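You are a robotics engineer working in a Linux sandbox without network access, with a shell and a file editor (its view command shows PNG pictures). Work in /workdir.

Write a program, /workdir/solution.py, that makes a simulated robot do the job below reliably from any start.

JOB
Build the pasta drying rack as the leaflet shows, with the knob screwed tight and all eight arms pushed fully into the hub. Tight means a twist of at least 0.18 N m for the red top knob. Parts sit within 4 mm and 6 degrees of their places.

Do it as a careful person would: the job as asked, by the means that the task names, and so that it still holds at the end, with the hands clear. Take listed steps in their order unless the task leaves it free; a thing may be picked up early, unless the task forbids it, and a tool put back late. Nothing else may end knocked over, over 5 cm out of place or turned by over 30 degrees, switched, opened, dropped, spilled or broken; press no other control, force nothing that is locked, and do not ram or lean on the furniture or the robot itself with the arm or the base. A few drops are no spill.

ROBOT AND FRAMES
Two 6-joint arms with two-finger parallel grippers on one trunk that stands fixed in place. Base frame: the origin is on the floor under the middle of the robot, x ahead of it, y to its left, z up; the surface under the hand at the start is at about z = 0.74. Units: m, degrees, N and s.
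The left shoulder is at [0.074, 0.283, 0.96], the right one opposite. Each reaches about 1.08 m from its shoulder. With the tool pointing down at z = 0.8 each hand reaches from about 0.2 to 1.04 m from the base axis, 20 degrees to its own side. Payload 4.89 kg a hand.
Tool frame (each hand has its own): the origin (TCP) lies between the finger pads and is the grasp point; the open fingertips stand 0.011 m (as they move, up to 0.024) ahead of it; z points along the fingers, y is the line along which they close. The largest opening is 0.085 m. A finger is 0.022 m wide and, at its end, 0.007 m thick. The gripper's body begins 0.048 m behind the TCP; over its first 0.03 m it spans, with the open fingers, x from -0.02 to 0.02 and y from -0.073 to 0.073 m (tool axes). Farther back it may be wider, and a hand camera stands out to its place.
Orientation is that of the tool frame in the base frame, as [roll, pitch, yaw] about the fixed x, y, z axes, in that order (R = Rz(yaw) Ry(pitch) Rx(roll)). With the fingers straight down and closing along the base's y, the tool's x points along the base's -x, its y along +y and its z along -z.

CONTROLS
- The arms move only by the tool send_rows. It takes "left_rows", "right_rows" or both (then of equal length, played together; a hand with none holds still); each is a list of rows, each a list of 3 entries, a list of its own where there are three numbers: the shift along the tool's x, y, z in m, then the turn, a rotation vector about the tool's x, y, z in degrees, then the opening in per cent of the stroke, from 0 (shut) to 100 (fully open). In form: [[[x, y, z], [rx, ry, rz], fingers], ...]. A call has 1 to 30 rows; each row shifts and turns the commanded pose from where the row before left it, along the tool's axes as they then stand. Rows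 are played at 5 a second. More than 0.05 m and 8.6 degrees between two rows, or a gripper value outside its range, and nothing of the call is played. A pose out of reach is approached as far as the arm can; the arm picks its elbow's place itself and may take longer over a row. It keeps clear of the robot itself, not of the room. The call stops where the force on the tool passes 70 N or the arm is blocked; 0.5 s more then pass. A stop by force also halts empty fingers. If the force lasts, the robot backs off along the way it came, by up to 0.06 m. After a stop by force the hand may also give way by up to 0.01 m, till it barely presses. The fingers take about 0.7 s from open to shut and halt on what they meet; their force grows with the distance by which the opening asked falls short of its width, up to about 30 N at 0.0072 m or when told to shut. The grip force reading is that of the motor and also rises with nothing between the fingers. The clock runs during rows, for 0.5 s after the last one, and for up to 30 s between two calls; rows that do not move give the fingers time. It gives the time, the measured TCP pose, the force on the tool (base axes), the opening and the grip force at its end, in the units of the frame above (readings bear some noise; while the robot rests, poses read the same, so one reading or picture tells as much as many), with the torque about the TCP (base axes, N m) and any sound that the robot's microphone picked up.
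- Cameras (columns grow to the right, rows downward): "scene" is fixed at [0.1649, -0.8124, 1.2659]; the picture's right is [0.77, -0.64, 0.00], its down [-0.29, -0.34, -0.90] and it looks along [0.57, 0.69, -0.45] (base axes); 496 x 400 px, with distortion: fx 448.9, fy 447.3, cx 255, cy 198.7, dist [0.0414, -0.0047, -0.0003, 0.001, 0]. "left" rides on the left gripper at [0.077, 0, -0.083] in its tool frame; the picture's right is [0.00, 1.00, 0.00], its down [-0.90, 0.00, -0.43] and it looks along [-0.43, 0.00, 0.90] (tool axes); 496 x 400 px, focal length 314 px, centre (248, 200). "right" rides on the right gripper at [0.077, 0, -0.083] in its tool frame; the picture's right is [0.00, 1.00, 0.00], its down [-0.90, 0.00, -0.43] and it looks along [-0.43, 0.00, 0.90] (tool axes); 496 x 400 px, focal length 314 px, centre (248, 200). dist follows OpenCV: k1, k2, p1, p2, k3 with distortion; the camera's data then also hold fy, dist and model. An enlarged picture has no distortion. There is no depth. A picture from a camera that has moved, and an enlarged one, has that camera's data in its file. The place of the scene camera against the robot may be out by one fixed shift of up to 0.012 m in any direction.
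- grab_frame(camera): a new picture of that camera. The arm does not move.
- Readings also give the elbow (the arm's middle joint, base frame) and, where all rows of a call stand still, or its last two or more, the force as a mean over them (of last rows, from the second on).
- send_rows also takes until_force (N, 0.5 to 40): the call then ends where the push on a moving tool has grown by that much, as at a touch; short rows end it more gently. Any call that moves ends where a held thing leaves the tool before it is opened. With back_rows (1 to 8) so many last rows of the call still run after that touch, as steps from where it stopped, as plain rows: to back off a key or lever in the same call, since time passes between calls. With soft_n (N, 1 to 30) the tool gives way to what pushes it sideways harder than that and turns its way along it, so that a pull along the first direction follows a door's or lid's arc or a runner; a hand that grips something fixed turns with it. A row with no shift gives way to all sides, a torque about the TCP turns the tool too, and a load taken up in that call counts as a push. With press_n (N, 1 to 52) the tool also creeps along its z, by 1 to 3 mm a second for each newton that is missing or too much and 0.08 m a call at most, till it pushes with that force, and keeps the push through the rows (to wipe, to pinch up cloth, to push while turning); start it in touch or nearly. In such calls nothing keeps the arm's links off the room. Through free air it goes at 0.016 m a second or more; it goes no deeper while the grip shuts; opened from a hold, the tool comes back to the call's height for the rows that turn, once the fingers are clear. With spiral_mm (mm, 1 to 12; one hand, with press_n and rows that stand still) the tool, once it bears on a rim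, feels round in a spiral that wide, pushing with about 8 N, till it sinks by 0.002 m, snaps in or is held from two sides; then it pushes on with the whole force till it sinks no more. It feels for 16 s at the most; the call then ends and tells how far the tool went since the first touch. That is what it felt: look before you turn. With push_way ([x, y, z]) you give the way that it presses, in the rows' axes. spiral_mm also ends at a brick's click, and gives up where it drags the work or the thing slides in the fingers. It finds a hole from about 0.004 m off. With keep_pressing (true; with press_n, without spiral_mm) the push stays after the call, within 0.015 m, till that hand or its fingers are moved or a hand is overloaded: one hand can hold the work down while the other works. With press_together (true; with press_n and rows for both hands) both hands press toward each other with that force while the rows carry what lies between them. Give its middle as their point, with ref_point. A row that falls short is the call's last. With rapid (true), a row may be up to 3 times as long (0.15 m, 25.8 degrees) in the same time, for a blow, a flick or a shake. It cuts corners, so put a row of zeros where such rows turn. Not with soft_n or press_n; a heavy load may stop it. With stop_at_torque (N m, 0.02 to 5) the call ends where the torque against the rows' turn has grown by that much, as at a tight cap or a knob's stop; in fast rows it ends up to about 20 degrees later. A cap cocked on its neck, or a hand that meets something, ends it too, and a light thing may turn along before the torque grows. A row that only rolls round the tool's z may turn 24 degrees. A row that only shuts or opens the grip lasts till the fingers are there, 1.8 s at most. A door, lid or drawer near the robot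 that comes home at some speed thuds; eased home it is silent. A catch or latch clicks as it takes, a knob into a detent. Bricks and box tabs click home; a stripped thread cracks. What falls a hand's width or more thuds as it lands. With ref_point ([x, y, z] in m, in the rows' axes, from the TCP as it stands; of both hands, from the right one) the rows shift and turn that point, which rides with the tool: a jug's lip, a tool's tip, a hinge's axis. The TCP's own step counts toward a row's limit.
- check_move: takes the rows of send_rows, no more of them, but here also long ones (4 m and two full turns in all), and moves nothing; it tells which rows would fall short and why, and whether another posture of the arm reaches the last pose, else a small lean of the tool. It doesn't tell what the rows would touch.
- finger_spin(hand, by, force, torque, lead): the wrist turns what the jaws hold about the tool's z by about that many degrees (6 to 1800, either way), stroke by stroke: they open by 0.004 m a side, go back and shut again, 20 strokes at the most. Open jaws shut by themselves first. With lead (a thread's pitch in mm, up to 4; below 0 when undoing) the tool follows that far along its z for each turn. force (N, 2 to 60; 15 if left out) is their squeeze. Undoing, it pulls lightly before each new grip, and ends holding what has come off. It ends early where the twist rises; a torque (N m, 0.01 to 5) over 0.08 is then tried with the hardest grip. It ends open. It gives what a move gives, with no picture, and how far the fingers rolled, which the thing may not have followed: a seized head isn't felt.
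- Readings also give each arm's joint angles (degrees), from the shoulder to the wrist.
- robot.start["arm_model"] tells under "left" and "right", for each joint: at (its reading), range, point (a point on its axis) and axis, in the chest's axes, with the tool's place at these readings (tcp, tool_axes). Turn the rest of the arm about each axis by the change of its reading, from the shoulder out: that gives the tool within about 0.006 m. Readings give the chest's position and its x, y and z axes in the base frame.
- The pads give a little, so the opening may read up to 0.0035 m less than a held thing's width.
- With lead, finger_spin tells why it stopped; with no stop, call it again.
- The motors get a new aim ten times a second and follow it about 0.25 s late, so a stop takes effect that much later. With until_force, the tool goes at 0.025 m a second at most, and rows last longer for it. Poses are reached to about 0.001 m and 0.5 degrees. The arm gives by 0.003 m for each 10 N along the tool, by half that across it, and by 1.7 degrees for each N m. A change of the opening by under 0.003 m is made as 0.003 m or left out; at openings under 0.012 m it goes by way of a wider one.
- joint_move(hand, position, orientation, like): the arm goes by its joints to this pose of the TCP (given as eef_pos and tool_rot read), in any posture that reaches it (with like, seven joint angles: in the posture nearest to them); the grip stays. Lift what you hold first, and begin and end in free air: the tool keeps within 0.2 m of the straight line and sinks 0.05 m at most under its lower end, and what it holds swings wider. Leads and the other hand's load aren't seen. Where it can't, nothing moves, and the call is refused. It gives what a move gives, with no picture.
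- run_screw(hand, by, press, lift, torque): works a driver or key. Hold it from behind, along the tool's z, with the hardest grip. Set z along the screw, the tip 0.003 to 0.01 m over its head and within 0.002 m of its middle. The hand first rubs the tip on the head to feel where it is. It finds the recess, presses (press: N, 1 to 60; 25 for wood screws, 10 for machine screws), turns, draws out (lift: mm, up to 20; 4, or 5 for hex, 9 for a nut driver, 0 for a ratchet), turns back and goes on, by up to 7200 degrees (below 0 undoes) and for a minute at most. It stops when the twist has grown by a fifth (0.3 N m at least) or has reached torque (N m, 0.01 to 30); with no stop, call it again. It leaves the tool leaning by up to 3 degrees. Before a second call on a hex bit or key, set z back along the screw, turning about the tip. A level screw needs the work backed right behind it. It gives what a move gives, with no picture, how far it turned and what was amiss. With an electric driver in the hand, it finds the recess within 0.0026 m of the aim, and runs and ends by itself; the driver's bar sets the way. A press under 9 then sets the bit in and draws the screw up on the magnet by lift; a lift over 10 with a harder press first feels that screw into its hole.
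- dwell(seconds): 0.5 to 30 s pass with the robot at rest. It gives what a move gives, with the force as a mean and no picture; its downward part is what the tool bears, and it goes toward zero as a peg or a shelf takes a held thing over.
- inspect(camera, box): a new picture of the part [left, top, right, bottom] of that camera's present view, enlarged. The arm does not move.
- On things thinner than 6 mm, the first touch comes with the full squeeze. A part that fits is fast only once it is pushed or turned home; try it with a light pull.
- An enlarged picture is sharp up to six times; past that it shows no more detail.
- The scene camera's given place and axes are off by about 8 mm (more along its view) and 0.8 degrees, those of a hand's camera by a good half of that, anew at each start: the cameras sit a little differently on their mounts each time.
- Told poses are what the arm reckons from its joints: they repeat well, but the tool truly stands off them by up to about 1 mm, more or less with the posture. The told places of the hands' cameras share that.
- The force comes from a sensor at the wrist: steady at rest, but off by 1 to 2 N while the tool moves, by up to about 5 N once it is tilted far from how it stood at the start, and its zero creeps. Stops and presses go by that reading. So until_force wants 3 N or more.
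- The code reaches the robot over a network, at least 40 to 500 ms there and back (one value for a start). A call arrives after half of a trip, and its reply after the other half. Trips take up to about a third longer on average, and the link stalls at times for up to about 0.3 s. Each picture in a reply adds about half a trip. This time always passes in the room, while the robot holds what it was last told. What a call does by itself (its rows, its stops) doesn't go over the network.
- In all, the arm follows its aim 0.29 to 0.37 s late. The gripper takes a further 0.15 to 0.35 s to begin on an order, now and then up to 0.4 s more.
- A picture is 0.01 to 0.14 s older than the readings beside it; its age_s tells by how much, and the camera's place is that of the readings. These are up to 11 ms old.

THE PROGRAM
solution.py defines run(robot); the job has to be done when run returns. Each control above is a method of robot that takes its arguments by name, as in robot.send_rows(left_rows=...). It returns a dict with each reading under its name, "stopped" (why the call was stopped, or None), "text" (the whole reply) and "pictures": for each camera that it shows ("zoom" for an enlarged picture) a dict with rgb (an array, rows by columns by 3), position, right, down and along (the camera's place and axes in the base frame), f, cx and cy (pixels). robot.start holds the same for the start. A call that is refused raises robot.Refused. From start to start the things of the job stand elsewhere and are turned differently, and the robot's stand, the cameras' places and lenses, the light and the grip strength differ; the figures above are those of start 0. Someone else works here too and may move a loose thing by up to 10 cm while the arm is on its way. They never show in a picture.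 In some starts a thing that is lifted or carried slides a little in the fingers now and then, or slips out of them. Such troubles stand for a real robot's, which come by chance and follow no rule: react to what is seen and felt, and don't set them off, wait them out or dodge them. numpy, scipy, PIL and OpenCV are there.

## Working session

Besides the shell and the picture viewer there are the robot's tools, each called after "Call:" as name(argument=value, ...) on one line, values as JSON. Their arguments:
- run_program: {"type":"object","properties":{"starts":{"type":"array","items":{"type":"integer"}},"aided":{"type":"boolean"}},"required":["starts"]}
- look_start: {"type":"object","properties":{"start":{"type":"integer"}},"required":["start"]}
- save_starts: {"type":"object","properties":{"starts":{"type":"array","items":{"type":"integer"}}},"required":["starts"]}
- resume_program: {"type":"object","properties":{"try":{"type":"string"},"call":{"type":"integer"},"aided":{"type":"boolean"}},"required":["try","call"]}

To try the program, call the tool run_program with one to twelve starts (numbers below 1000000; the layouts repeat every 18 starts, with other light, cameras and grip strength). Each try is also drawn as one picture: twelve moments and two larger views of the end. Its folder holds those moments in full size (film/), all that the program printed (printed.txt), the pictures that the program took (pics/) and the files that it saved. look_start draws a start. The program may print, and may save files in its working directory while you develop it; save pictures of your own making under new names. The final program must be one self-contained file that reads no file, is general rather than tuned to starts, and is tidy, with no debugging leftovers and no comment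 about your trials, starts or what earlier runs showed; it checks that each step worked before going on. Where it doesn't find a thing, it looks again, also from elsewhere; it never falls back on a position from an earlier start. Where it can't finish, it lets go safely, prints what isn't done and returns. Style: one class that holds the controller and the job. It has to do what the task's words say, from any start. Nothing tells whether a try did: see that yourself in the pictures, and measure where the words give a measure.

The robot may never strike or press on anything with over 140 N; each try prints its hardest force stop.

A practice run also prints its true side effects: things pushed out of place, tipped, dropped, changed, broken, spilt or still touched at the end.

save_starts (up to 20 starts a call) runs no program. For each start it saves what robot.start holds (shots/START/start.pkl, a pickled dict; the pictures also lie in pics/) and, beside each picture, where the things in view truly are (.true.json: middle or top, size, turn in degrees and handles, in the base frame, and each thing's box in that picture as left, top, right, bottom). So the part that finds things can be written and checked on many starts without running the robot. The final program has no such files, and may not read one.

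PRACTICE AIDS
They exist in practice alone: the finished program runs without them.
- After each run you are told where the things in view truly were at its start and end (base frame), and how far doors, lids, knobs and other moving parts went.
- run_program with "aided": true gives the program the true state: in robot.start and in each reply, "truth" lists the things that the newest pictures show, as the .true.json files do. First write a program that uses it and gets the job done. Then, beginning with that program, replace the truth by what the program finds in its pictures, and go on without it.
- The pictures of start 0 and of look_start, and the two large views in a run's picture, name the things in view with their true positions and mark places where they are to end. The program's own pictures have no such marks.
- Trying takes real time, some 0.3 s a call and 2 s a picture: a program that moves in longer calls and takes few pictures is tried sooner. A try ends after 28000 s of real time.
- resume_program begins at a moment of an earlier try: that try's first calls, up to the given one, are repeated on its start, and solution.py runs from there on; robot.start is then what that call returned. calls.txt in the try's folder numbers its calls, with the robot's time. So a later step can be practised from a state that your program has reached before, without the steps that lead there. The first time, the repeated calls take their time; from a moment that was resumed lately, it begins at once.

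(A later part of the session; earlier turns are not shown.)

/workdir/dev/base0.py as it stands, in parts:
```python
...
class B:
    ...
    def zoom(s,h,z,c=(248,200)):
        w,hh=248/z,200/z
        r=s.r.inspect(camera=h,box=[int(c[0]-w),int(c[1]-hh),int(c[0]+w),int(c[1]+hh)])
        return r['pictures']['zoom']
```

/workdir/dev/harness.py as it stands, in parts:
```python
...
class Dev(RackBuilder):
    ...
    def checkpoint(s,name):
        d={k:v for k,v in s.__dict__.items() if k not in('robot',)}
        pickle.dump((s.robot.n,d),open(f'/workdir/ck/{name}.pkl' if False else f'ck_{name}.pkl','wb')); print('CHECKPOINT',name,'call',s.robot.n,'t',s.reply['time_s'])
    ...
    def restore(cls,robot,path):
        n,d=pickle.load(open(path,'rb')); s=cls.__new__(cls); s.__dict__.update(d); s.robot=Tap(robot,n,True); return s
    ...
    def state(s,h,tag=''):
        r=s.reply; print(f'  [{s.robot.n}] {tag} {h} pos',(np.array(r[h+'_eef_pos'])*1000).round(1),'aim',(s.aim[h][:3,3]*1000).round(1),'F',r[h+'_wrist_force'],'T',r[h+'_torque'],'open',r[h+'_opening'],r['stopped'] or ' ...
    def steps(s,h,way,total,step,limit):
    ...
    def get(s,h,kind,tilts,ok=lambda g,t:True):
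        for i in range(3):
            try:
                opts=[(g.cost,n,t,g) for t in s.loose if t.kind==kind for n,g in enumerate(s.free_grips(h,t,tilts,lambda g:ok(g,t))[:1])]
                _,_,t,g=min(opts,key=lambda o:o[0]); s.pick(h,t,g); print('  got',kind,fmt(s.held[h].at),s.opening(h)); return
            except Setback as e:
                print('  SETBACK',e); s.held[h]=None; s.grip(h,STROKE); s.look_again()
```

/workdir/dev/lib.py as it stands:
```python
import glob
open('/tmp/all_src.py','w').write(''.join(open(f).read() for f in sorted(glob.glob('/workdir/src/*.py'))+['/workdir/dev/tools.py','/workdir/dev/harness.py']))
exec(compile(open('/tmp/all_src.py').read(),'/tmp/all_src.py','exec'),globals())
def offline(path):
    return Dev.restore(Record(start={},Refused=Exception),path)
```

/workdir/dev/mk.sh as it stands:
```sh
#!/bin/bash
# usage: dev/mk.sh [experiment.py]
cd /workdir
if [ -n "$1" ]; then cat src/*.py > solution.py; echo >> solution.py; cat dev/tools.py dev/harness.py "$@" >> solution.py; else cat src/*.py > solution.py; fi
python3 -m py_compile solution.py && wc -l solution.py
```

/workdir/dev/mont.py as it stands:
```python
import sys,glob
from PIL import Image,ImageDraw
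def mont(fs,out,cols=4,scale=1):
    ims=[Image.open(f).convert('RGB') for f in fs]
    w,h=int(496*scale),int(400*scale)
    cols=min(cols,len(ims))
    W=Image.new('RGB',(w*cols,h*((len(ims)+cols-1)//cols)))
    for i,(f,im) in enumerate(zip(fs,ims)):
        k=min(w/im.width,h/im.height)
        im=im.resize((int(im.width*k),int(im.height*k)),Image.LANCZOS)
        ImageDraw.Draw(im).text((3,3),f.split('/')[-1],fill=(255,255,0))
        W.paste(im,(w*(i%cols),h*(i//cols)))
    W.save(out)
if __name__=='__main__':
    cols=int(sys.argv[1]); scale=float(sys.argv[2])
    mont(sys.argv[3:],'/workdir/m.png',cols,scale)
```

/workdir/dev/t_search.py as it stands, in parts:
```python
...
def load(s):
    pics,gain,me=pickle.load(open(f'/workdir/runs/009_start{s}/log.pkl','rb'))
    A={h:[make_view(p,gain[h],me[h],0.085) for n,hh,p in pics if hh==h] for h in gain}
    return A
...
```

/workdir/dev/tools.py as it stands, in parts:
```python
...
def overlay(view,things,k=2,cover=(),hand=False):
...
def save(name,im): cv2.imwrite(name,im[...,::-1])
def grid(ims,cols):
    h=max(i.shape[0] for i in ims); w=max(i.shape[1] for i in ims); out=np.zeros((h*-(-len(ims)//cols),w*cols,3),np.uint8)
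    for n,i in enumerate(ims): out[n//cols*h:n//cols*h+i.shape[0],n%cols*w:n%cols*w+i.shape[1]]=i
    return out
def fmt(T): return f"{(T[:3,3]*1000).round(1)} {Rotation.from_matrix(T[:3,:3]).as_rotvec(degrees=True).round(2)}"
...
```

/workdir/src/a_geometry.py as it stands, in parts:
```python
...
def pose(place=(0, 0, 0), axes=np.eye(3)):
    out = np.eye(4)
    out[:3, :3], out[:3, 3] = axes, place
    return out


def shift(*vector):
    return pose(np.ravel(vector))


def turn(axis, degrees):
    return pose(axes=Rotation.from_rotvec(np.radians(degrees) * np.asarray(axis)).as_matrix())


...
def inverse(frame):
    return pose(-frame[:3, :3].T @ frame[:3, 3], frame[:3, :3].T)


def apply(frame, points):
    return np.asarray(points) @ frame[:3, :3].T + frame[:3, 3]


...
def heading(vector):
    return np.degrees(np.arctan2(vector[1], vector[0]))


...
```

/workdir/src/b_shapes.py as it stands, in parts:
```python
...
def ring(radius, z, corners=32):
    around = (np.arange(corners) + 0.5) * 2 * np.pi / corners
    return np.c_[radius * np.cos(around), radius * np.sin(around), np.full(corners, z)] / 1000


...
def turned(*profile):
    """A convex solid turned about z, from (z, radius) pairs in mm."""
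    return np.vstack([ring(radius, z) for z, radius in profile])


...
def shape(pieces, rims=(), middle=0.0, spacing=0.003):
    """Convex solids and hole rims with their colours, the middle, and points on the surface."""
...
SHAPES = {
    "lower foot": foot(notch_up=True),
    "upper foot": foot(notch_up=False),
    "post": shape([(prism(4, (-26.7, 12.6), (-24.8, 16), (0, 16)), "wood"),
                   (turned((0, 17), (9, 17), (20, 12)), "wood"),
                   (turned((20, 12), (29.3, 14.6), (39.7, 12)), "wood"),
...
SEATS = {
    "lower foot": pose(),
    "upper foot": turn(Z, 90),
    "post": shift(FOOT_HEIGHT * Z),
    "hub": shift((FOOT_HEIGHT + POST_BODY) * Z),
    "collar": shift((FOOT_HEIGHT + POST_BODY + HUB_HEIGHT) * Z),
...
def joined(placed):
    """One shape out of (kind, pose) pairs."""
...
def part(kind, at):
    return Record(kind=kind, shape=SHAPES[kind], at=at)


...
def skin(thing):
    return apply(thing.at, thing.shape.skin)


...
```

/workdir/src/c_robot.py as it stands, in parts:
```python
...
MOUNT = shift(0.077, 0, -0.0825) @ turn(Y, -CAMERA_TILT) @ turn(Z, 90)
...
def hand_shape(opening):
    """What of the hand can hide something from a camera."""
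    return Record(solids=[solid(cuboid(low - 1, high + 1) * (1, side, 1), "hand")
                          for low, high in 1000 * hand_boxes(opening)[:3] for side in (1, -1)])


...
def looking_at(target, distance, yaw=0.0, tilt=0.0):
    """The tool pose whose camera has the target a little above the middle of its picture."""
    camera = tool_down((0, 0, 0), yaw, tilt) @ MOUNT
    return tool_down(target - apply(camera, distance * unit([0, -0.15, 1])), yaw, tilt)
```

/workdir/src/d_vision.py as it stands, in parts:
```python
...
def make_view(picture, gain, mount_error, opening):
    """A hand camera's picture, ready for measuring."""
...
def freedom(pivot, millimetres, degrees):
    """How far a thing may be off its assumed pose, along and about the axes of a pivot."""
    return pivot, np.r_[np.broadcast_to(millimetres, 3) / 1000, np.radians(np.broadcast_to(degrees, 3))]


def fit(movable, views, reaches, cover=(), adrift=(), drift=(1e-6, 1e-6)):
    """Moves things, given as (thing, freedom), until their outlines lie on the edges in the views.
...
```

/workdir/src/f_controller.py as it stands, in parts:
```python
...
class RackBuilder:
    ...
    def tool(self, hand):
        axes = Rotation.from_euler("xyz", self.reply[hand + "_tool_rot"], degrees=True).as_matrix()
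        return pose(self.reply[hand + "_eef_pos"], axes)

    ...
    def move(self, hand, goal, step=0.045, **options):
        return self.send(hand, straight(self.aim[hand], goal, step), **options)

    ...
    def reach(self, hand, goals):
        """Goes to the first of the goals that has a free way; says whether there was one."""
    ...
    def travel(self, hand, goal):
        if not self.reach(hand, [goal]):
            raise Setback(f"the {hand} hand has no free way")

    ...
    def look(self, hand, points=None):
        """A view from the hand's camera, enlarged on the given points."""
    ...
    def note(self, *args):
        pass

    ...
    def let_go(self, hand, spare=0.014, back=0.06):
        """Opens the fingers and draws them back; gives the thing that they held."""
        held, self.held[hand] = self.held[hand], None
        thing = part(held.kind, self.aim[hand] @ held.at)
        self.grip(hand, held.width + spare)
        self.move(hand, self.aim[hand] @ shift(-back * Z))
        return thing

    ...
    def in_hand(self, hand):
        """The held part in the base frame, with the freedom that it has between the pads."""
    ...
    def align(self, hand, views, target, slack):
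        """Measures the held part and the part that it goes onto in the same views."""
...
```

View /workdir/m.png

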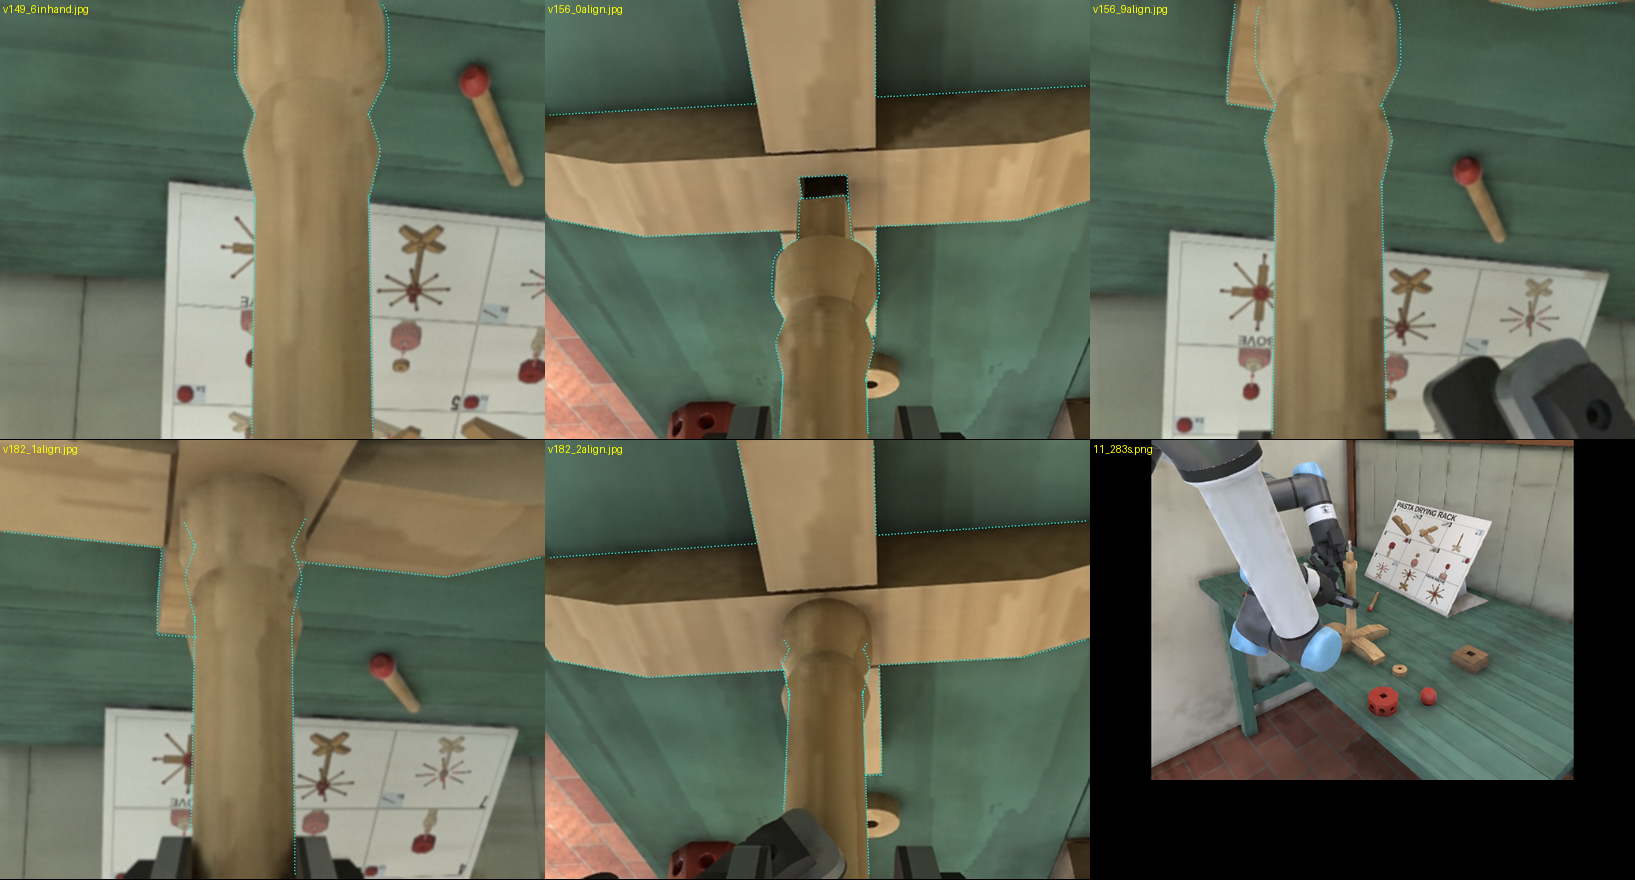

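```bash
cd /workdir && cat >> dev/harness.py <<'EOF'
    def around(s,spot,tilt,yaws,half=0.04,dist=0.2):
        vs=[]; box=spot+np.array(list(product((-half,half),repeat=3)))
        for y in yaws:
            if s.reach('left',[looking_at(spot,dist,y+d,tilt+e) for e in (0,12,25) for d in (0,-12,12)]): vs.append(s.look('left',box))
            else: print('  no view',y)
        return vs
    def set_rack(s,placed,at): s.placed=placed; s.built=[Record(kind='rack',shape=joined(placed),at=at)]; return s.built[0]
def dv(t): return (np.sqrt(np.diag(t.doubt))*[1e3,1e3,1e3,57,57,57]).round(2)
EOF
cat > dev/x5.py <<'EOF'
def run(robot):
    b=Dev.restore(robot,'/workdir/runs/014_start0/ck_post_in.pkl'); h='right'
    b.steps(h,Z,0.020,0.002,8)
    b.steps(h,-Z,0.020,0.002,10)
    b.let_go(h,spare=0.03,back=0.09)
    rack=b.set_rack([(k,SEATS[k]) for k in ('lower foot','upper foot','post')],b.built[0].at)
    for kind,entry in (('hub',0.052),('collar',0.024)):
        b.get(h,kind,[0],(lambda g,t:True))
        held=b.held[h]
        seats=[SEATS[kind]@turn(Z,a) for a in range(0,360,90 if kind=='hub' else 15)]
        seat=min(seats,key=lambda s:abs((heading(-(rack.at@s@inverse(held.at))[:3,0])-80+180)%360-180))
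        b.travel(h,shift((entry+0.012)*Z)@rack.at@seat@inverse(held.at))
        spot=apply(rack.at@seat,(entry*0.6+0.008)*Z)
        own=b.look(h,skin(b.in_hand(h)[0]))
        vs=b.around(spot,-55,(-10,-100),0.05)
        slack=freedom(rack.at,(3,3,1),(0.7,0.7,2))
        t=b.align(h,[own]+vs,rack,slack); print('held',fmt(held.at),'rack',fmt(rack.at),'rel',fmt(inverse(rack.at@seat)@t.at),dv(t))
        b.move(h,shift((entry+0.004)*Z)@rack.at@seat@inverse(held.at))
        b.checkpoint(kind+'_hover')
        b.steps(h,-Z,entry+0.012,0.002,15); b.state(h)
        v=b.look('left',spot+np.array(list(product((-0.05,0.05),repeat=3))))
        t=b.align(h,[v],rack,slack); print('rel',fmt(inverse(rack.at@seat)@t.at))
        b.let_go(h)
        rack=b.set_rack(b.placed+[(kind,SEATS[kind])],rack.at)
        b.checkpoint(kind+'_on')
EOF
dev/mk.sh dev/x5.py
```

```text
1186 solution.py
```

Call:
resume_program(try="014_start0", call=182)

```text
start 0: the program ran to its end; ended at 436 s after 105 calls; force stops 0; side effects: none; picture: runs/015_start0/film.png
truly, at the start (base frame, m): lower rack foot middle [0.763, -0.024, 0.754], turned -92.0 degrees; upper rack foot middle [0.748, -0.51, 0.754], turned 85.0 degrees; turned rack post middle [0.908, -0.195, 0.757], turned 162.0 degrees; red rack hub middle [0.579, -0.216, 0.754], turned -94.0 degrees; wooden collar middle [0.687, -0.308, 0.746], turned 136.0 degrees; drying arm middle [0.725, 0.362, 0.761], turned 180.0 degrees; drying arm middle [0.772, 0.43, 0.746], turned -23.0 degrees; drying arm middle [0.578, 0.08, 0.746], turned -52.0 degrees; drying arm middle [0.891, 0.017, 0.746], turned -143.0 degrees; drying arm middle [0.725, 0.234, 0.761], turned 180.0 degrees; drying arm middle [0.666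, -0.076, 0.746], turned -127.0 degrees; drying arm middle [0.661, 0.33, 0.757], turned -179.0 degrees; drying arm middle [0.725, 0.138, 0.761], turned 180.0 degrees; red top knob middle [0.752, -0.212, 0.755], turned 79.0 degrees
truly, at the end (base frame, m): lower rack foot middle [0.681, -0.14, 0.754], turned -91.0 degrees; upper rack foot middle [0.681, -0.14, 0.754], turned 89.0 degrees; turned rack post middle [0.681, -0.14, 0.881], turned 89.0 degrees; red rack hub middle [0.681, -0.139, 0.982], turned 0.0 degrees; wooden collar middle [0.68, -0.14, 1.002], turned -148.0 degrees; drying arm middle [0.725, 0.362, 0.761], turned 180.0 degrees; drying arm middle [0.772, 0.43, 0.746], turned -23.0 degrees; drying arm middle [0.578, 0.08, 0.746], turned -52.0 degrees; drying arm middle [0.891, 0.017, 0.746], turned -143.0 degrees; drying arm middle [0.725, 0.234, 0.761], turned 180.0 degrees; drying arm middle [0.871, 0.249, 0.746], turned -100.0 degrees; drying arm middle [0.661, 0.33, 0.757], turned -179.0 degrees; drying arm middle [0.725, 0.138, 0.761], turned 180.0 degrees; red top knob middle [0.66, -0.419, 0.755], turned 77.0 degrees
  steps aim:pos:F/side 2:-0.0:-17/5 4:-0.0:-13/5 6:0.4:-1/4 8:7.6:2/2 10:9.3:2/1 12:11.8:1/2 14:13.6:1/2 16:15.3:2/2 18:17.8:2/2 20:19.4:2/1
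  steps aim:pos:F/side 2:2.4:-2/2 4:4.6:-2/2 6:6.5:-1/2 8:8.0:-1/2 10:10.2:-1/2 12:12.5:-2/2 14:14.7:-1/2 16:15.9:-1/2 18:18.3:-1/2 20:20.1:-0/2
  [206] confirm hub:1.00/382
[208] send_rows {'until_force': 6} t=319.3 
  [209] confirm hub:0.86/457
  got hub [-0.2  0.3 28.8] [-127.25 -127.23   -0.27] 0.058
  [217] align hub:0.88/657 rack:0.91/323
  [217] align hub:0.88/657 rack:0.91/323
  [217] align hub:0.88/657 rack:0.91/323
held [-0.6 -0.7 28.7] [-126.3  -127.44   -0.86] rack [ 680.7 -139.   738.8] [-0.01  0.06 89.44] rel [ 0.2 -0.8 64.7] [ 0.18  0.93 -1.13] [0.05 0.04 0.06 0.13 0.12 0.21]
CHECKPOINT hub_hover call 218 t 338.2
  steps aim:pos:F/side 2:2.5:-1/0 4:4.6:-1/1 6:6.8:-0/0 8:8.6:-0/0 10:10.9:-1/0 12:12.7:-0/1 14:14.8:-1/1 16:16.6:-1/1 18:18.6:-0/0 20:20.6:-1/0 22:22.9:-0/1 24:24.9:-0/1 26:27.0:-0/0 28:28.8:-1/0 30:30.6:-1/1 32:33.1:-1/1 34:34.6:-1/1 36:36.9:-0/1 38:38.6:-0/1 40:41.2:-0/0 42:42.2:-0/1 44:44.4:0/0 46:46.4:-0/1 48:48.4:-1/1 50:50.8:-1/1 52:52.8:-1/0 54:54.7:-1/1 56:55.9:2/1 58:56.0:5/1 60:56.0:8/1 62:56.8:18/0
  [249]  right pos [ 681.  -139.4  994.7] aim [ 681.  -139.4  994.7] F [0.1, 0.1, 18.4] T [-0.17, -0.13, -0.04] open 0.058 
  [250] align hub:0.96/140 rack:0.96/73
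rel [ 0.2 -0.6  0.3] [0.16 0.06 0.33]
CHECKPOINT hub_on call 252 t 382.2
  [254] confirm collar:1.00/226
[256] send_rows {'until_force': 6} t=389.9 
  [257] confirm collar:0.98/378
  got collar [-0.4  0.  26.1] [   0.02 -179.74   -0.08] 0.034
  [265] align collar:0.70/436 rack:0.89/585
  [265] align collar:0.70/436 rack:0.89/585
  [265] align collar:0.70/436 rack:0.89/585
held [-1.3 -0.5 25.8] [   0.21 -179.67    0.53] rack [ 680.7 -139.   739.3] [ 0.03  0.01 90.18] rel [ 1.7 -0.4 36.1] [ 0.53  0.16 -0.6 ] [0.09 0.05 0.13 0.4  0.29 0.87]
CHECKPOINT collar_hover call 266 t 409.0
  steps aim:pos:F/side 2:2.5:-0/1 4:4.5:-0/0 6:6.5:-0/1 8:8.4:0/1 10:10.4:-0/1 12:12.2:0/1 14:14.5:-0/1 16:16.2:-0/1 18:18.6:-0/1 20:20.3:-0/0 22:22.5:-0/1 24:24.5:0/1 26:26.7:-0/1 28:28.0:1/1 30:28.1:4/0 32:28.2:8/1 34:28.3:12/1 36:29.6:23/0
  [284]  right pos [ 680.1 -140.  1019.5] aim [ 680.1 -140.  1019.5] F [0.3, 0.1, 23.6] T [-0.18, 0.19, -0.02] open 0.034 
  [285] align collar:0.78/63 rack:0.92/169
rel [-2.4 -0.3 -0.7] [ 0.36 -0.38 -0.21]
CHECKPOINT collar_on call 287 t 435.8
```

```bash
cd /workdir && python3 dev/mont.py 3 1.1 runs/015_start0/v217* runs/015_start0/v265* && ls runs/015_start0/film && grep -n "" runs/015_start0/calls.txt | sed -n 180,204p | cut -c1-150
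```

```text
00_206s.png
01_223s.png
02_250s.png
03_265s.png
04_279s.png
05_295s.png
06_332s.png
07_350s.png
08_369s.png
09_390s.png
10_435s.png
11_436s.png
180:180 283.3 s send_rows
181:181 283.3 s inspect
182:182 283.4 s inspect
183:183 284.8 s send_rows
184:184 286.1 s send_rows
185:185 287.4 s send_rows
186:186 288.7 s send_rows
187:187 290.0 s send_rows
188:188 291.4 s send_rows
189:189 292.7 s send_rows
190:190 294.0 s send_rows
191:191 295.3 s send_rows
192:192 296.6 s send_rows
193:193 297.9 s send_rows
194:194 299.3 s send_rows
195:195 300.6 s send_rows
196:196 301.9 s send_rows
197:197 303.2 s send_rows
198:198 304.6 s send_rows
199:199 305.9 s send_rows
200:200 307.2 s send_rows
201:201 308.5 s send_rows
202:202 309.9 s send_rows
203:203 311.4 s send_rows
204:204 312.6 s send_rows
```

View /workdir/m.png

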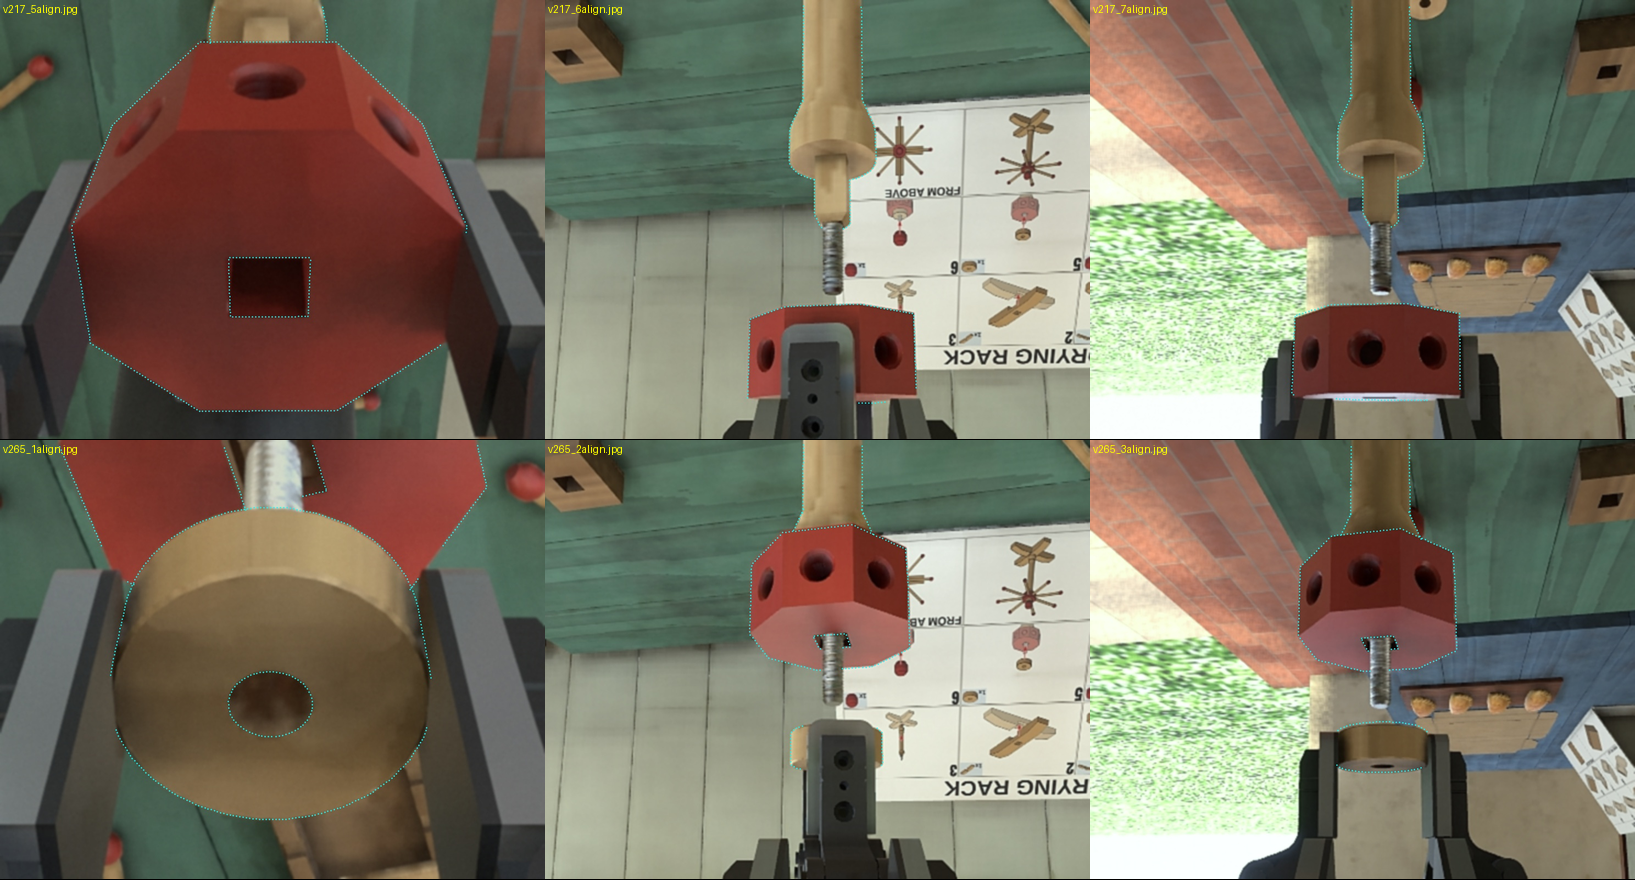

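```bash
cd /workdir && cat > dev/x6.py <<'EOF'
def run(robot):
    b=Dev.restore(robot,'/workdir/runs/015_start0/ck_collar_on.pkl'); h='right'
    rack=b.built[0]; kind='knob'; entry=0.012
    b.get(h,kind,[0],(lambda g,t:True))
    held=b.held[h]
    seats=[SEATS[kind]@turn(Z,a) for a in range(0,360,15)]
    seat=min(seats,key=lambda s:abs((heading(-(rack.at@s@inverse(held.at))[:3,0])-80+180)%360-180))
    b.travel(h,shift((entry+0.012)*Z)@rack.at@seat@inverse(held.at))
    spot=apply(rack.at@seat,(entry*0.6+0.008)*Z); box=spot+np.array(list(product((-0.05,0.05),repeat=3)))
    own=b.look(h,skin(b.in_hand(h)[0]))
    vs=b.around(spot,-55,(-10,-100),0.05)
    slack=freedom(rack.at,(3,3,1),(0.7,0.7,2))
    t=b.align(h,[own]+vs,rack,slack); print('held',fmt(held.at),'rack',fmt(rack.at),'rel',fmt(inverse(rack.at@seat)@t.at),dv(t))
    b.move(h,shift((entry+0.004)*Z)@rack.at@seat@inverse(held.at))
    b.seat=seat; b.box=box
    b.checkpoint(kind+'_hover')
    b.steps(h,-Z,entry+0.008,0.001,5); b.state(h)
    b.checkpoint(kind+'_touch')
    k=part('knob',b.aim[h]@held.at)
    def meas():
        v=b.look('left',box); fit([(k,freedom(k.at,(1,1,3),(1,1,0.01))),(rack,freedom(rack.at,(2,2,1),(0.5,0.5,10)))],[v],(0.004,0.002,0.001,0.0005)); b.note('spin',v,k,rack); print('  knob',fmt(inverse(rack.at@seat)@k.at),'rack',fmt(rack.at))
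    meas()
    for i in range(6):
        b.reply=b.robot.finger_spin(hand=h,by=720,force=15,torque=0.06,lead=1.25); b.aim[h]=b.tool(h); b.state(h); print(b.reply['right_joint angles'],b.reply['right_tool_rot'])
        meas()
        b.checkpoint(f'spin{i}')
        if 'twist' in b.reply['text']: break
EOF
dev/mk.sh dev/x6.py
```

```text
1188 solution.py
```

Call:
resume_program(try="015_start0", call=287)

```text
start 0: the program ran to its end; ended at 513 s after 29 calls; force stops 0; side effects: none; picture: runs/016_start0/film.png
truly, at the start (base frame, m): lower rack foot middle [0.763, -0.024, 0.754], turned -92.0 degrees; upper rack foot middle [0.748, -0.51, 0.754], turned 85.0 degrees; turned rack post middle [0.908, -0.195, 0.757], turned 162.0 degrees; red rack hub middle [0.579, -0.216, 0.754], turned -94.0 degrees; wooden collar middle [0.687, -0.308, 0.746], turned 136.0 degrees; drying arm middle [0.725, 0.362, 0.761], turned 180.0 degrees; drying arm middle [0.772, 0.43, 0.746], turned -23.0 degrees; drying arm middle [0.578, 0.08, 0.746], turned -52.0 degrees; drying arm middle [0.891, 0.017, 0.746], turned -143.0 degrees; drying arm middle [0.725, 0.234, 0.761], turned 180.0 degrees; drying arm middle [0.666, -0.076, 0.746], turned -127.0 degrees; drying arm middle [0.661, 0.33, 0.757], turned -179.0 degrees; drying arm middle [0.725, 0.138, 0.761], turned 180.0 degrees; red top knob middle [0.752, -0.212, 0.755], turned 79.0 degrees
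truly, at the end (base frame, m): lower rack foot middle [0.681, -0.14, 0.754], turned -91.0 degrees; upper rack foot middle [0.68, -0.14, 0.754], turned 89.0 degrees; turned rack post middle [0.68, -0.14, 0.881], turned 90.0 degrees; red rack hub middle [0.68, -0.14, 0.982], turned 0.0 degrees; wooden collar middle [0.68, -0.14, 1.002], turned -148.0 degrees; drying arm middle [0.725, 0.362, 0.761], turned 180.0 degrees; drying arm middle [0.772, 0.43, 0.746], turned -23.0 degrees; drying arm middle [0.578, 0.08, 0.746], turned -52.0 degrees; drying arm middle [0.891, 0.017, 0.746], turned -143.0 degrees; drying arm middle [0.725, 0.234, 0.761], turned 180.0 degrees; drying arm middle [0.871, 0.249, 0.746], turned -100.0 degrees; drying arm middle [0.661, 0.33, 0.757], turned -179.0 degrees; drying arm middle [0.725, 0.138, 0.761], turned 180.0 degrees; red top knob middle [0.68, -0.14, 1.03], turned 53.0 degrees
  [289] confirm knob:1.00/178
[291] send_rows {'until_force': 6} t=443.2 
  [292] confirm knob:0.85/302
  got knob [-0.3  0.3 29.8] [ -23.38 -178.46   -0.18] 0.032
  [300] align knob:0.76/375 rack:0.90/647
  [300] align knob:0.76/375 rack:0.90/647
  [300] align knob:0.76/375 rack:0.90/647
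held [-1.8  0.3 30.2] [ 23.18 176.91   0.95] rack [ 680.5 -137.7  739.2] [ 0.22 -0.17 90.22] rel [ 2.3  0.3 23.7] [-0.87 -1.16  0.05] [0.11 0.06 0.1  0.46 0.45 0.92]
CHECKPOINT knob_hover call 301 t 461.5
  steps aim:pos:F/side 1:1.0:-0/1 2:2.1:-0/1 3:3.1:-0/1 4:4.1:-0/1 5:5.1:-1/0 6:6.2:-1/0 7:7.3:-1/0 8:8.6:-1/1 9:8.6:-0/1 10:8.7:3/1 11:8.7:5/1 12:8.8:6/1
  [313]  right pos [ 681.3 -140.1 1044.6] aim [ 680.9 -140.  1041.4] F [-0.2, 1.0, 6.2] T [-0.1, 0.13, -0.02] open 0.032 
CHECKPOINT knob_touch call 313 t 477.3
  [314] spin knob:0.37/75 rack:0.89/234
  knob [0.2 0.5 2.8] [-0.43 -0.1   0.62] rack [ 678.9 -138.1  740.2] [ 0.43  0.14 89.59]
[315] finger_spin {'hand': 'right', 'by': 720, 'force': 15, 'torque': 0.06, 'lead': 1.25} t=513.1 fingers rolled: 95.0 | strokes: 4 | stopped: the twist at the wrist rose to the torque asked for
  [315]  right pos [ 676.2 -146.4 1041. ] aim [ 676.2 -146.4 1041. ] F [-0.8, -11.6, -4.9] T [0.26, -0.04, 0.0] open 0.0704 the twist at the wrist rose to the torque asked for
[12.6, 23.0, 0.0, 77.6, 102.9, 90.3, 21.0] [179.5, 2.2, 171.6]
  [316] spin knob:1.00/38 rack:0.97/230
  knob [-0.1  0.4  6.3] [-0.41 -0.13  0.91] rack [ 678.9 -138.4  740.3] [ 0.27  0.14 89.31]
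CHECKPOINT spin0 call 316 t 513.1
```

```bash
cd /workdir && python3 dev/mont.py 3 1.1 runs/016_start0/v300* runs/016_start0/v314* runs/016_start0/v316* runs/016_start0/film/11*
```

```text
(no output)
```

View /workdir/m.png

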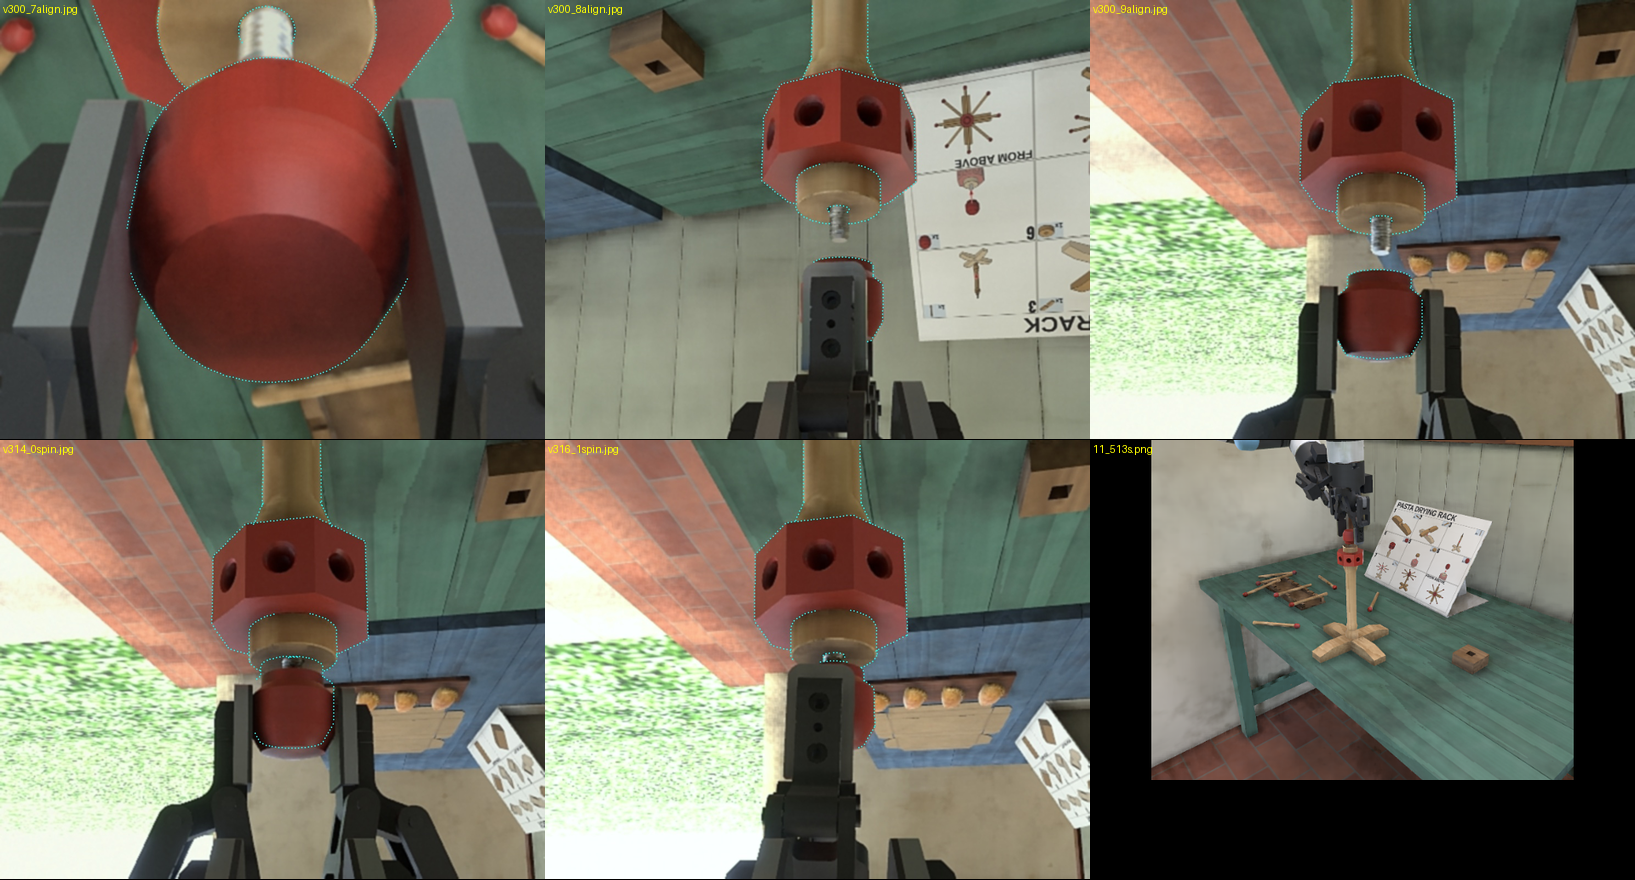

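```bash
cd /workdir && cat > dev/x6.py <<'EOF'
def run(robot):
    b=Dev.restore(robot,'/workdir/runs/016_start0/ck_knob_touch.pkl'); h='right'
    rack=b.built[0]; seat=b.seat; box=b.box; held=b.held[h]
    b.move(h,shift(0.003*Z)@b.aim[h])
    b.move('left',b.aim['left']@MOUNT@shift(-0.12*Z)@inverse(MOUNT))
    k=part('knob',b.aim[h]@held.at)
    def meas():
        v=b.look('left',box); fit([(k,freedom(k.at,(1,1,3),(1,1,0.01))),(rack,freedom(rack.at,(2,2,1),(0.5,0.5,10)))],[v],(0.004,0.002,0.001,0.0005)); b.note('spin',v,k,rack); print('  knob',fmt(inverse(rack.at@seat)@k.at),'rack',fmt(rack.at))
    meas()
    b.checkpoint('before')
    for i in range(5):
        b.reply=b.robot.finger_spin(hand=h,by=720,force=15,torque=0.08,lead=1.25); b.aim[h]=b.tool(h); b.state(h); print(b.reply['right_joint angles'],b.reply['right_tool_rot'])
        meas()
        b.checkpoint(f'spin{i}')
        if 'twist' in b.reply['text']: break
EOF
dev/mk.sh dev/x6.py
```

```text
1176 solution.py
```

Call:
resume_program(try="016_start0", call=313)

```text
start 0: the program ran to its end; ended at 666 s after 11 calls; force stops 0; side effects: none; picture: runs/017_start0/film.png
truly, at the start (base frame, m): lower rack foot middle [0.763, -0.024, 0.754], turned -92.0 degrees; upper rack foot middle [0.748, -0.51, 0.754], turned 85.0 degrees; turned rack post middle [0.908, -0.195, 0.757], turned 162.0 degrees; red rack hub middle [0.579, -0.216, 0.754], turned -94.0 degrees; wooden collar middle [0.687, -0.308, 0.746], turned 136.0 degrees; drying arm middle [0.725, 0.362, 0.761], turned 180.0 degrees; drying arm middle [0.772, 0.43, 0.746], turned -23.0 degrees; drying arm middle [0.578, 0.08, 0.746], turned -52.0 degrees; drying arm middle [0.891, 0.017, 0.746], turned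 -143.0 degrees; drying arm middle [0.725, 0.234, 0.761], turned 180.0 degrees; drying arm middle [0.666, -0.076, 0.746], turned -127.0 degrees; drying arm middle [0.661, 0.33, 0.757], turned -179.0 degrees; drying arm middle [0.725, 0.138, 0.761], turned 180.0 degrees; red top knob middle [0.752, -0.212, 0.755], turned 79.0 degrees
truly, at the end (base frame, m): lower rack foot middle [0.68, -0.143, 0.754], turned -109.0 degrees; upper rack foot middle [0.68, -0.143, 0.754], turned 72.0 degrees; turned rack post middle [0.68, -0.144, 0.881], turned 71.0 degrees; red rack hub middle [0.68, -0.143, 0.982], turned -19.0 degrees; wooden collar middle [0.68, -0.144, 1.002], turned -168.0 degrees; drying arm middle [0.725, 0.362, 0.761], turned 180.0 degrees; drying arm middle [0.772, 0.43, 0.746], turned -23.0 degrees; drying arm middle [0.578, 0.08, 0.746], turned -52.0 degrees; drying arm middle [0.891, 0.017, 0.746], turned -143.0 degrees; drying arm middle [0.725, 0.234, 0.761], turned 180.0 degrees; drying arm middle [0.871, 0.249, 0.746], turned -100.0 degrees; drying arm middle [0.661, 0.33, 0.757], turned -179.0 degrees; drying arm middle [0.725, 0.138, 0.761], turned 180.0 degrees; red top knob middle [0.68, -0.144, 1.023], turned 154.0 degrees
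  [316] spin knob:0.89/75 rack:0.94/228
  knob [-1.   0.4  6.9] [-0.45 -0.3   0.28] rack [ 678.8 -137.9  740. ] [ 0.29  0.27 89.94]
CHECKPOINT before call 316 t 479.6
[317] finger_spin {'hand': 'right', 'by': 720, 'force': 15, 'torque': 0.08, 'lead': 1.25} t=526.5 fingers rolled: 720.0 | strokes: 5
  [317]  right pos [ 681.7 -139.1 1044.8] aim [ 681.7 -139.1 1044.8] F [0.1, 0.5, -0.5] T [-0.11, -0.01, -0.01] open 0.0481 
[13.4, 26.4, 0.0, 71.0, 95.5, 91.2, 117.5] [-178.9, 1.9, 75.9]
  [318] spin knob:0.79/91 rack:0.95/222
  knob [-0.3  0.3  4.8] [-0.15 -0.23  3.41] rack [ 679.  -138.9  740.1] [ 0.12  0.2  86.81]
CHECKPOINT spin0 call 318 t 526.5
[319] finger_spin {'hand': 'right', 'by': 720, 'force': 15, 'torque': 0.08, 'lead': 1.25} t=585.0 fingers rolled: 720.0 | strokes: 5
  [319]  right pos [ 683.  -139.9 1044.4] aim [ 683.  -139.9 1044.4] F [-0.2, 0.1, -0.1] T [-0.03, -0.05, -0.05] open 0.0467 
[13.4, 26.5, 0.0, 70.9, 95.7, 91.3, 117.4] [-179.0, 1.9, 75.9]
  [320] spin knob:0.78/90 rack:0.95/219
  knob [1.8 0.3 2.7] [ 0.06 -0.61  3.86] rack [ 679.4 -140.6  740.4] [ 0.23  0.04 86.36]
CHECKPOINT spin1 call 320 t 585.0
[321] finger_spin {'hand': 'right', 'by': 720, 'force': 15, 'torque': 0.08, 'lead': 1.25} t=643.2 fingers rolled: 720.0 | strokes: 5
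  [321]  right pos [ 683.5 -139.7 1044.2] aim [ 683.5 -139.7 1044.2] F [-0.4, 0.0, 0.1] T [-0.05, -0.07, -0.04] open 0.046 
[13.3, 26.6, 0.0, 70.8, 95.6, 91.2, 116.8] [-178.9, 1.9, 76.5]
  [322] spin knob:0.76/90 rack:0.95/220
  knob [1.9 0.3 0.4] [ 0.15 -0.88  4.3 ] rack [ 679.6 -141.3  740.3] [ 0.11  0.07 85.91]
CHECKPOINT spin2 call 322 t 643.2
[323] finger_spin {'hand': 'right', 'by': 720, 'force': 15, 'torque': 0.08, 'lead': 1.25} t=666.2 fingers rolled: 13.0 | strokes: 2 | stopped: the twist at the wrist rose to the torque asked for
  [323]  right pos [ 683.2 -139.7 1044.5] aim [ 683.2 -139.7 1044.5] F [-0.3, 0.4, 0.0] T [-0.08, -0.08, -0.03] open 0.046 the twist at the wrist rose to the torque asked for
[13.4, 26.5, 0.0, 71.0, 95.9, 91.3, -31.3] [-179.8, -2.0, -135.3]
  [324] spin knob:0.99/67 rack:0.60/220
  knob [2.6 0.3 0.4] [-0.02 -0.99  7.3 ] rack [ 679.3 -142.1  740.4] [ 0.13  0.07 82.92]
CHECKPOINT spin3 call 324 t 666.2
```

```bash
cd /workdir && ls runs/016_start0/pics | tail -12 && python3 - <<'EOF'
import glob
from PIL import Image
fs=sorted(glob.glob('/workdir/runs/016_start0/pics/*zoom.png'))
print(fs)
a=Image.open(fs[-3]).crop((200,200,330,360)).resize((780,960),Image.LANCZOS)
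b=Image.open(fs[-2]).crop((200,170,330,330)).resize((780,960),Image.LANCZOS)
W=Image.new('RGB',(1560,960)); W.paste(a,(0,0)); W.paste(b,(780,0)); W.save('/workdir/m.png')
EOF
```

```text
337_zoom.json
337_zoom.png
341_zoom.json
341_zoom.png
343_zoom.json
343_zoom.png
345_zoom.json
345_zoom.png
360_zoom.json
360_zoom.png
363_zoom.json
363_zoom.png
['/workdir/runs/016_start0/pics/333_zoom.png', '/workdir/runs/016_start0/pics/337_zoom.png', '/workdir/runs/016_start0/pics/341_zoom.png', '/workdir/runs/016_start0/pics/343_zoom.png', '/workdir/runs/016_start0/pics/345_zoom.png', '/workdir/runs/016_start0/pics/360_zoom.png', '/workdir/runs/016_start0/pics/363_zoom.png']
```

View /workdir/m.png

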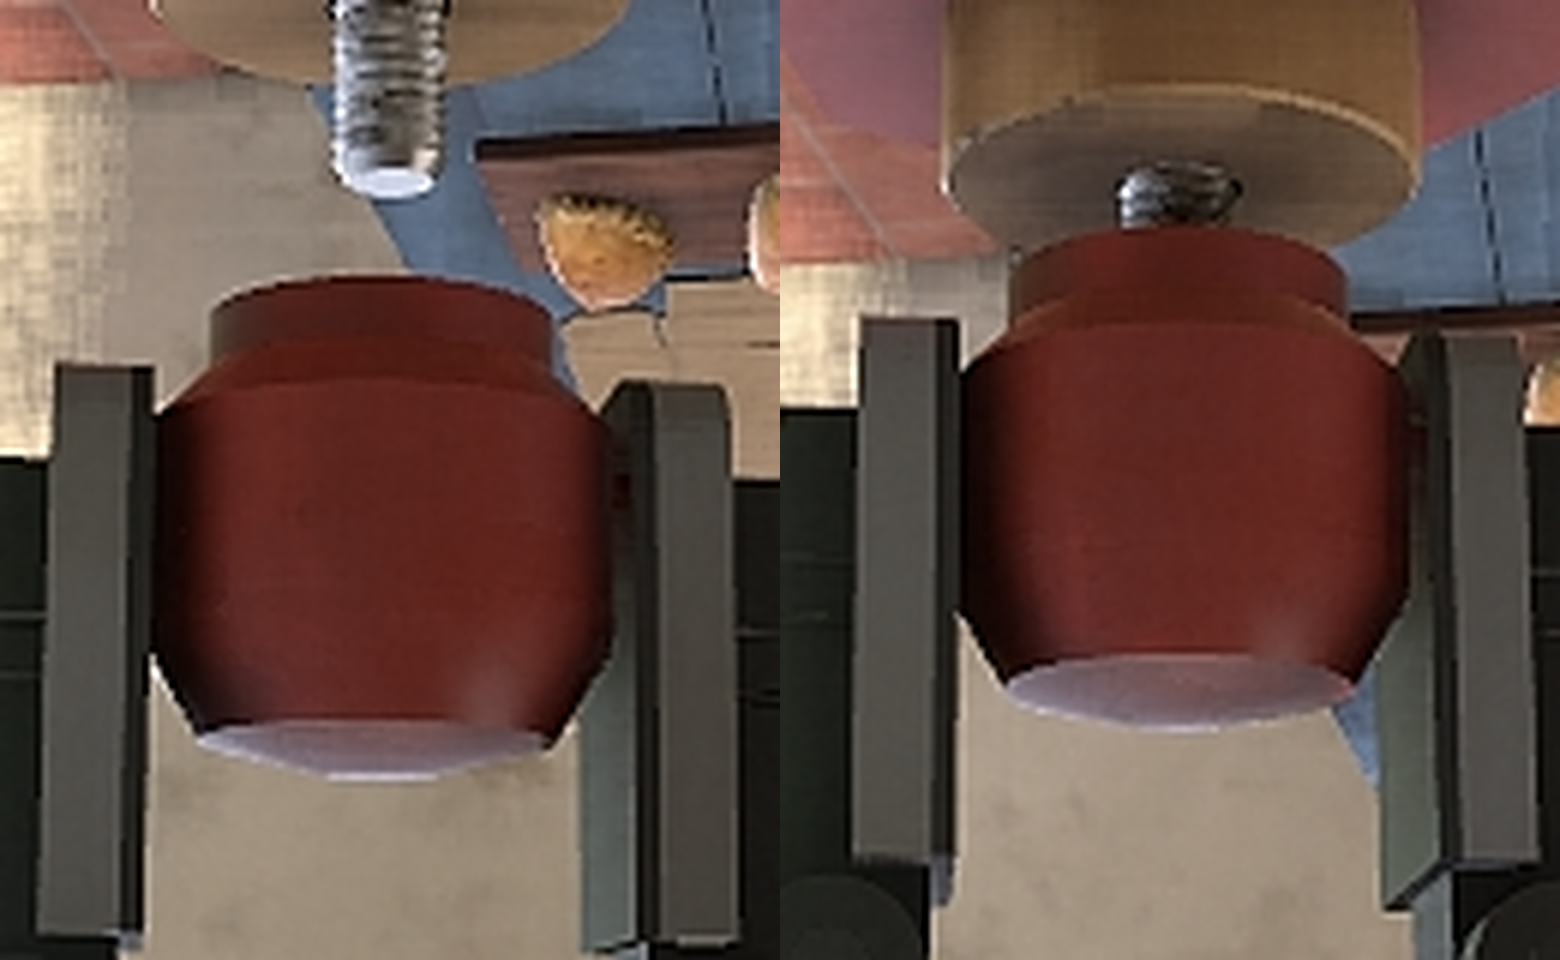

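```bash
cd /workdir && cat runs/016_start0/pics/345_zoom.json | head -30 | tr -d '\n ' ; cat >> dev/lib.py <<'EOF'
import json
def pic(path):
    d=json.load(open(path.replace('.png','.json'))); d['rgb']=cv2.imread(path)[...,::-1]; return d
def view_of(b,path,hand,opening=0.085):
    v=make_view(pic(path),b.gain[hand],b.mount_error[hand],opening); v.hand=hand; return v
EOF
cat > /tmp/a.py <<'EOF'
import sys; sys.path.insert(0,'/workdir/dev')
from lib import *
for prof in ([(0,12),(4.4,12)],[(4.4,12),(8,16),(22,16),(29,12),(30.5,1)]),([(0,12),(3.7,12)],[(3.7,12),(6.9,16),(22.7,16),(28.8,12),(30.3,4)]),([(0,12),(3.6,12)],[(3.6,12),(6.6,16),(22.5,16),(28.5,12.2),(30,4)]):
    b=offline('/workdir/runs/016_start0/ck_knob_hover.pkl'); h='right'
    SH=shape([(turned(*p),'red') for p in prof],[(ring(4,0),-Z,'red')],0.015); SHAPES['knob']=SH
    R='/workdir/runs/016_start0/pics/'
    vs=[view_of(b,R+'341_zoom.png','right',0.032),view_of(b,R+'343_zoom.png','left'),view_of(b,R+'345_zoom.png','left')]
    b.aim[h]=vs[0].tool
    for v in vs[1:]: v.cover.append(Record(shape=hand_shape(0.032),at=b.aim[h]))
    b.held[h].at=pose((0,0,0.030),turn(Y,180)[:3,:3]); rack=b.built[0]
    b.note=lambda *a:None
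    t=b.align(h,vs,rack,freedom(rack.at,(3,3,1),(0.7,0.7,2)))
    print(fmt(b.held[h].at),t.match,rack.match,dv(t))
save('m.png',grid([overlay(v,[t,rack],1) for v in vs],3))
EOF
python3 /tmp/a.py
```

```text
{"position":[0.713,0.0506,1.0845],"right":[0.9858,-0.1683,-0.0025],"down":[-0.0252,-0.1621,0.9865],"along":[-0.1664,-0.9723,-0.164],"f":478.4,"cx":264.0,"cy":305.2,"age_s":0.048}[-0.2  0.  29. ] [  0.13 178.44   0.18] 0.718421052631579 0.9012345679012346 [0.1  0.06 0.1  0.49 0.45 0.93]
[-0.   0.2 28.8] [  0.15 178.86  -0.57] 0.6909547738693468 0.8990683229813664 [0.1  0.07 0.1  0.61 0.49 0.94]
[ 0.   0.3 28.7] [  0.12 179.25  -0.91] 0.654639175257732 0.8945736434108527 [0.1  0.08 0.1  0.61 0.56 0.94]
```

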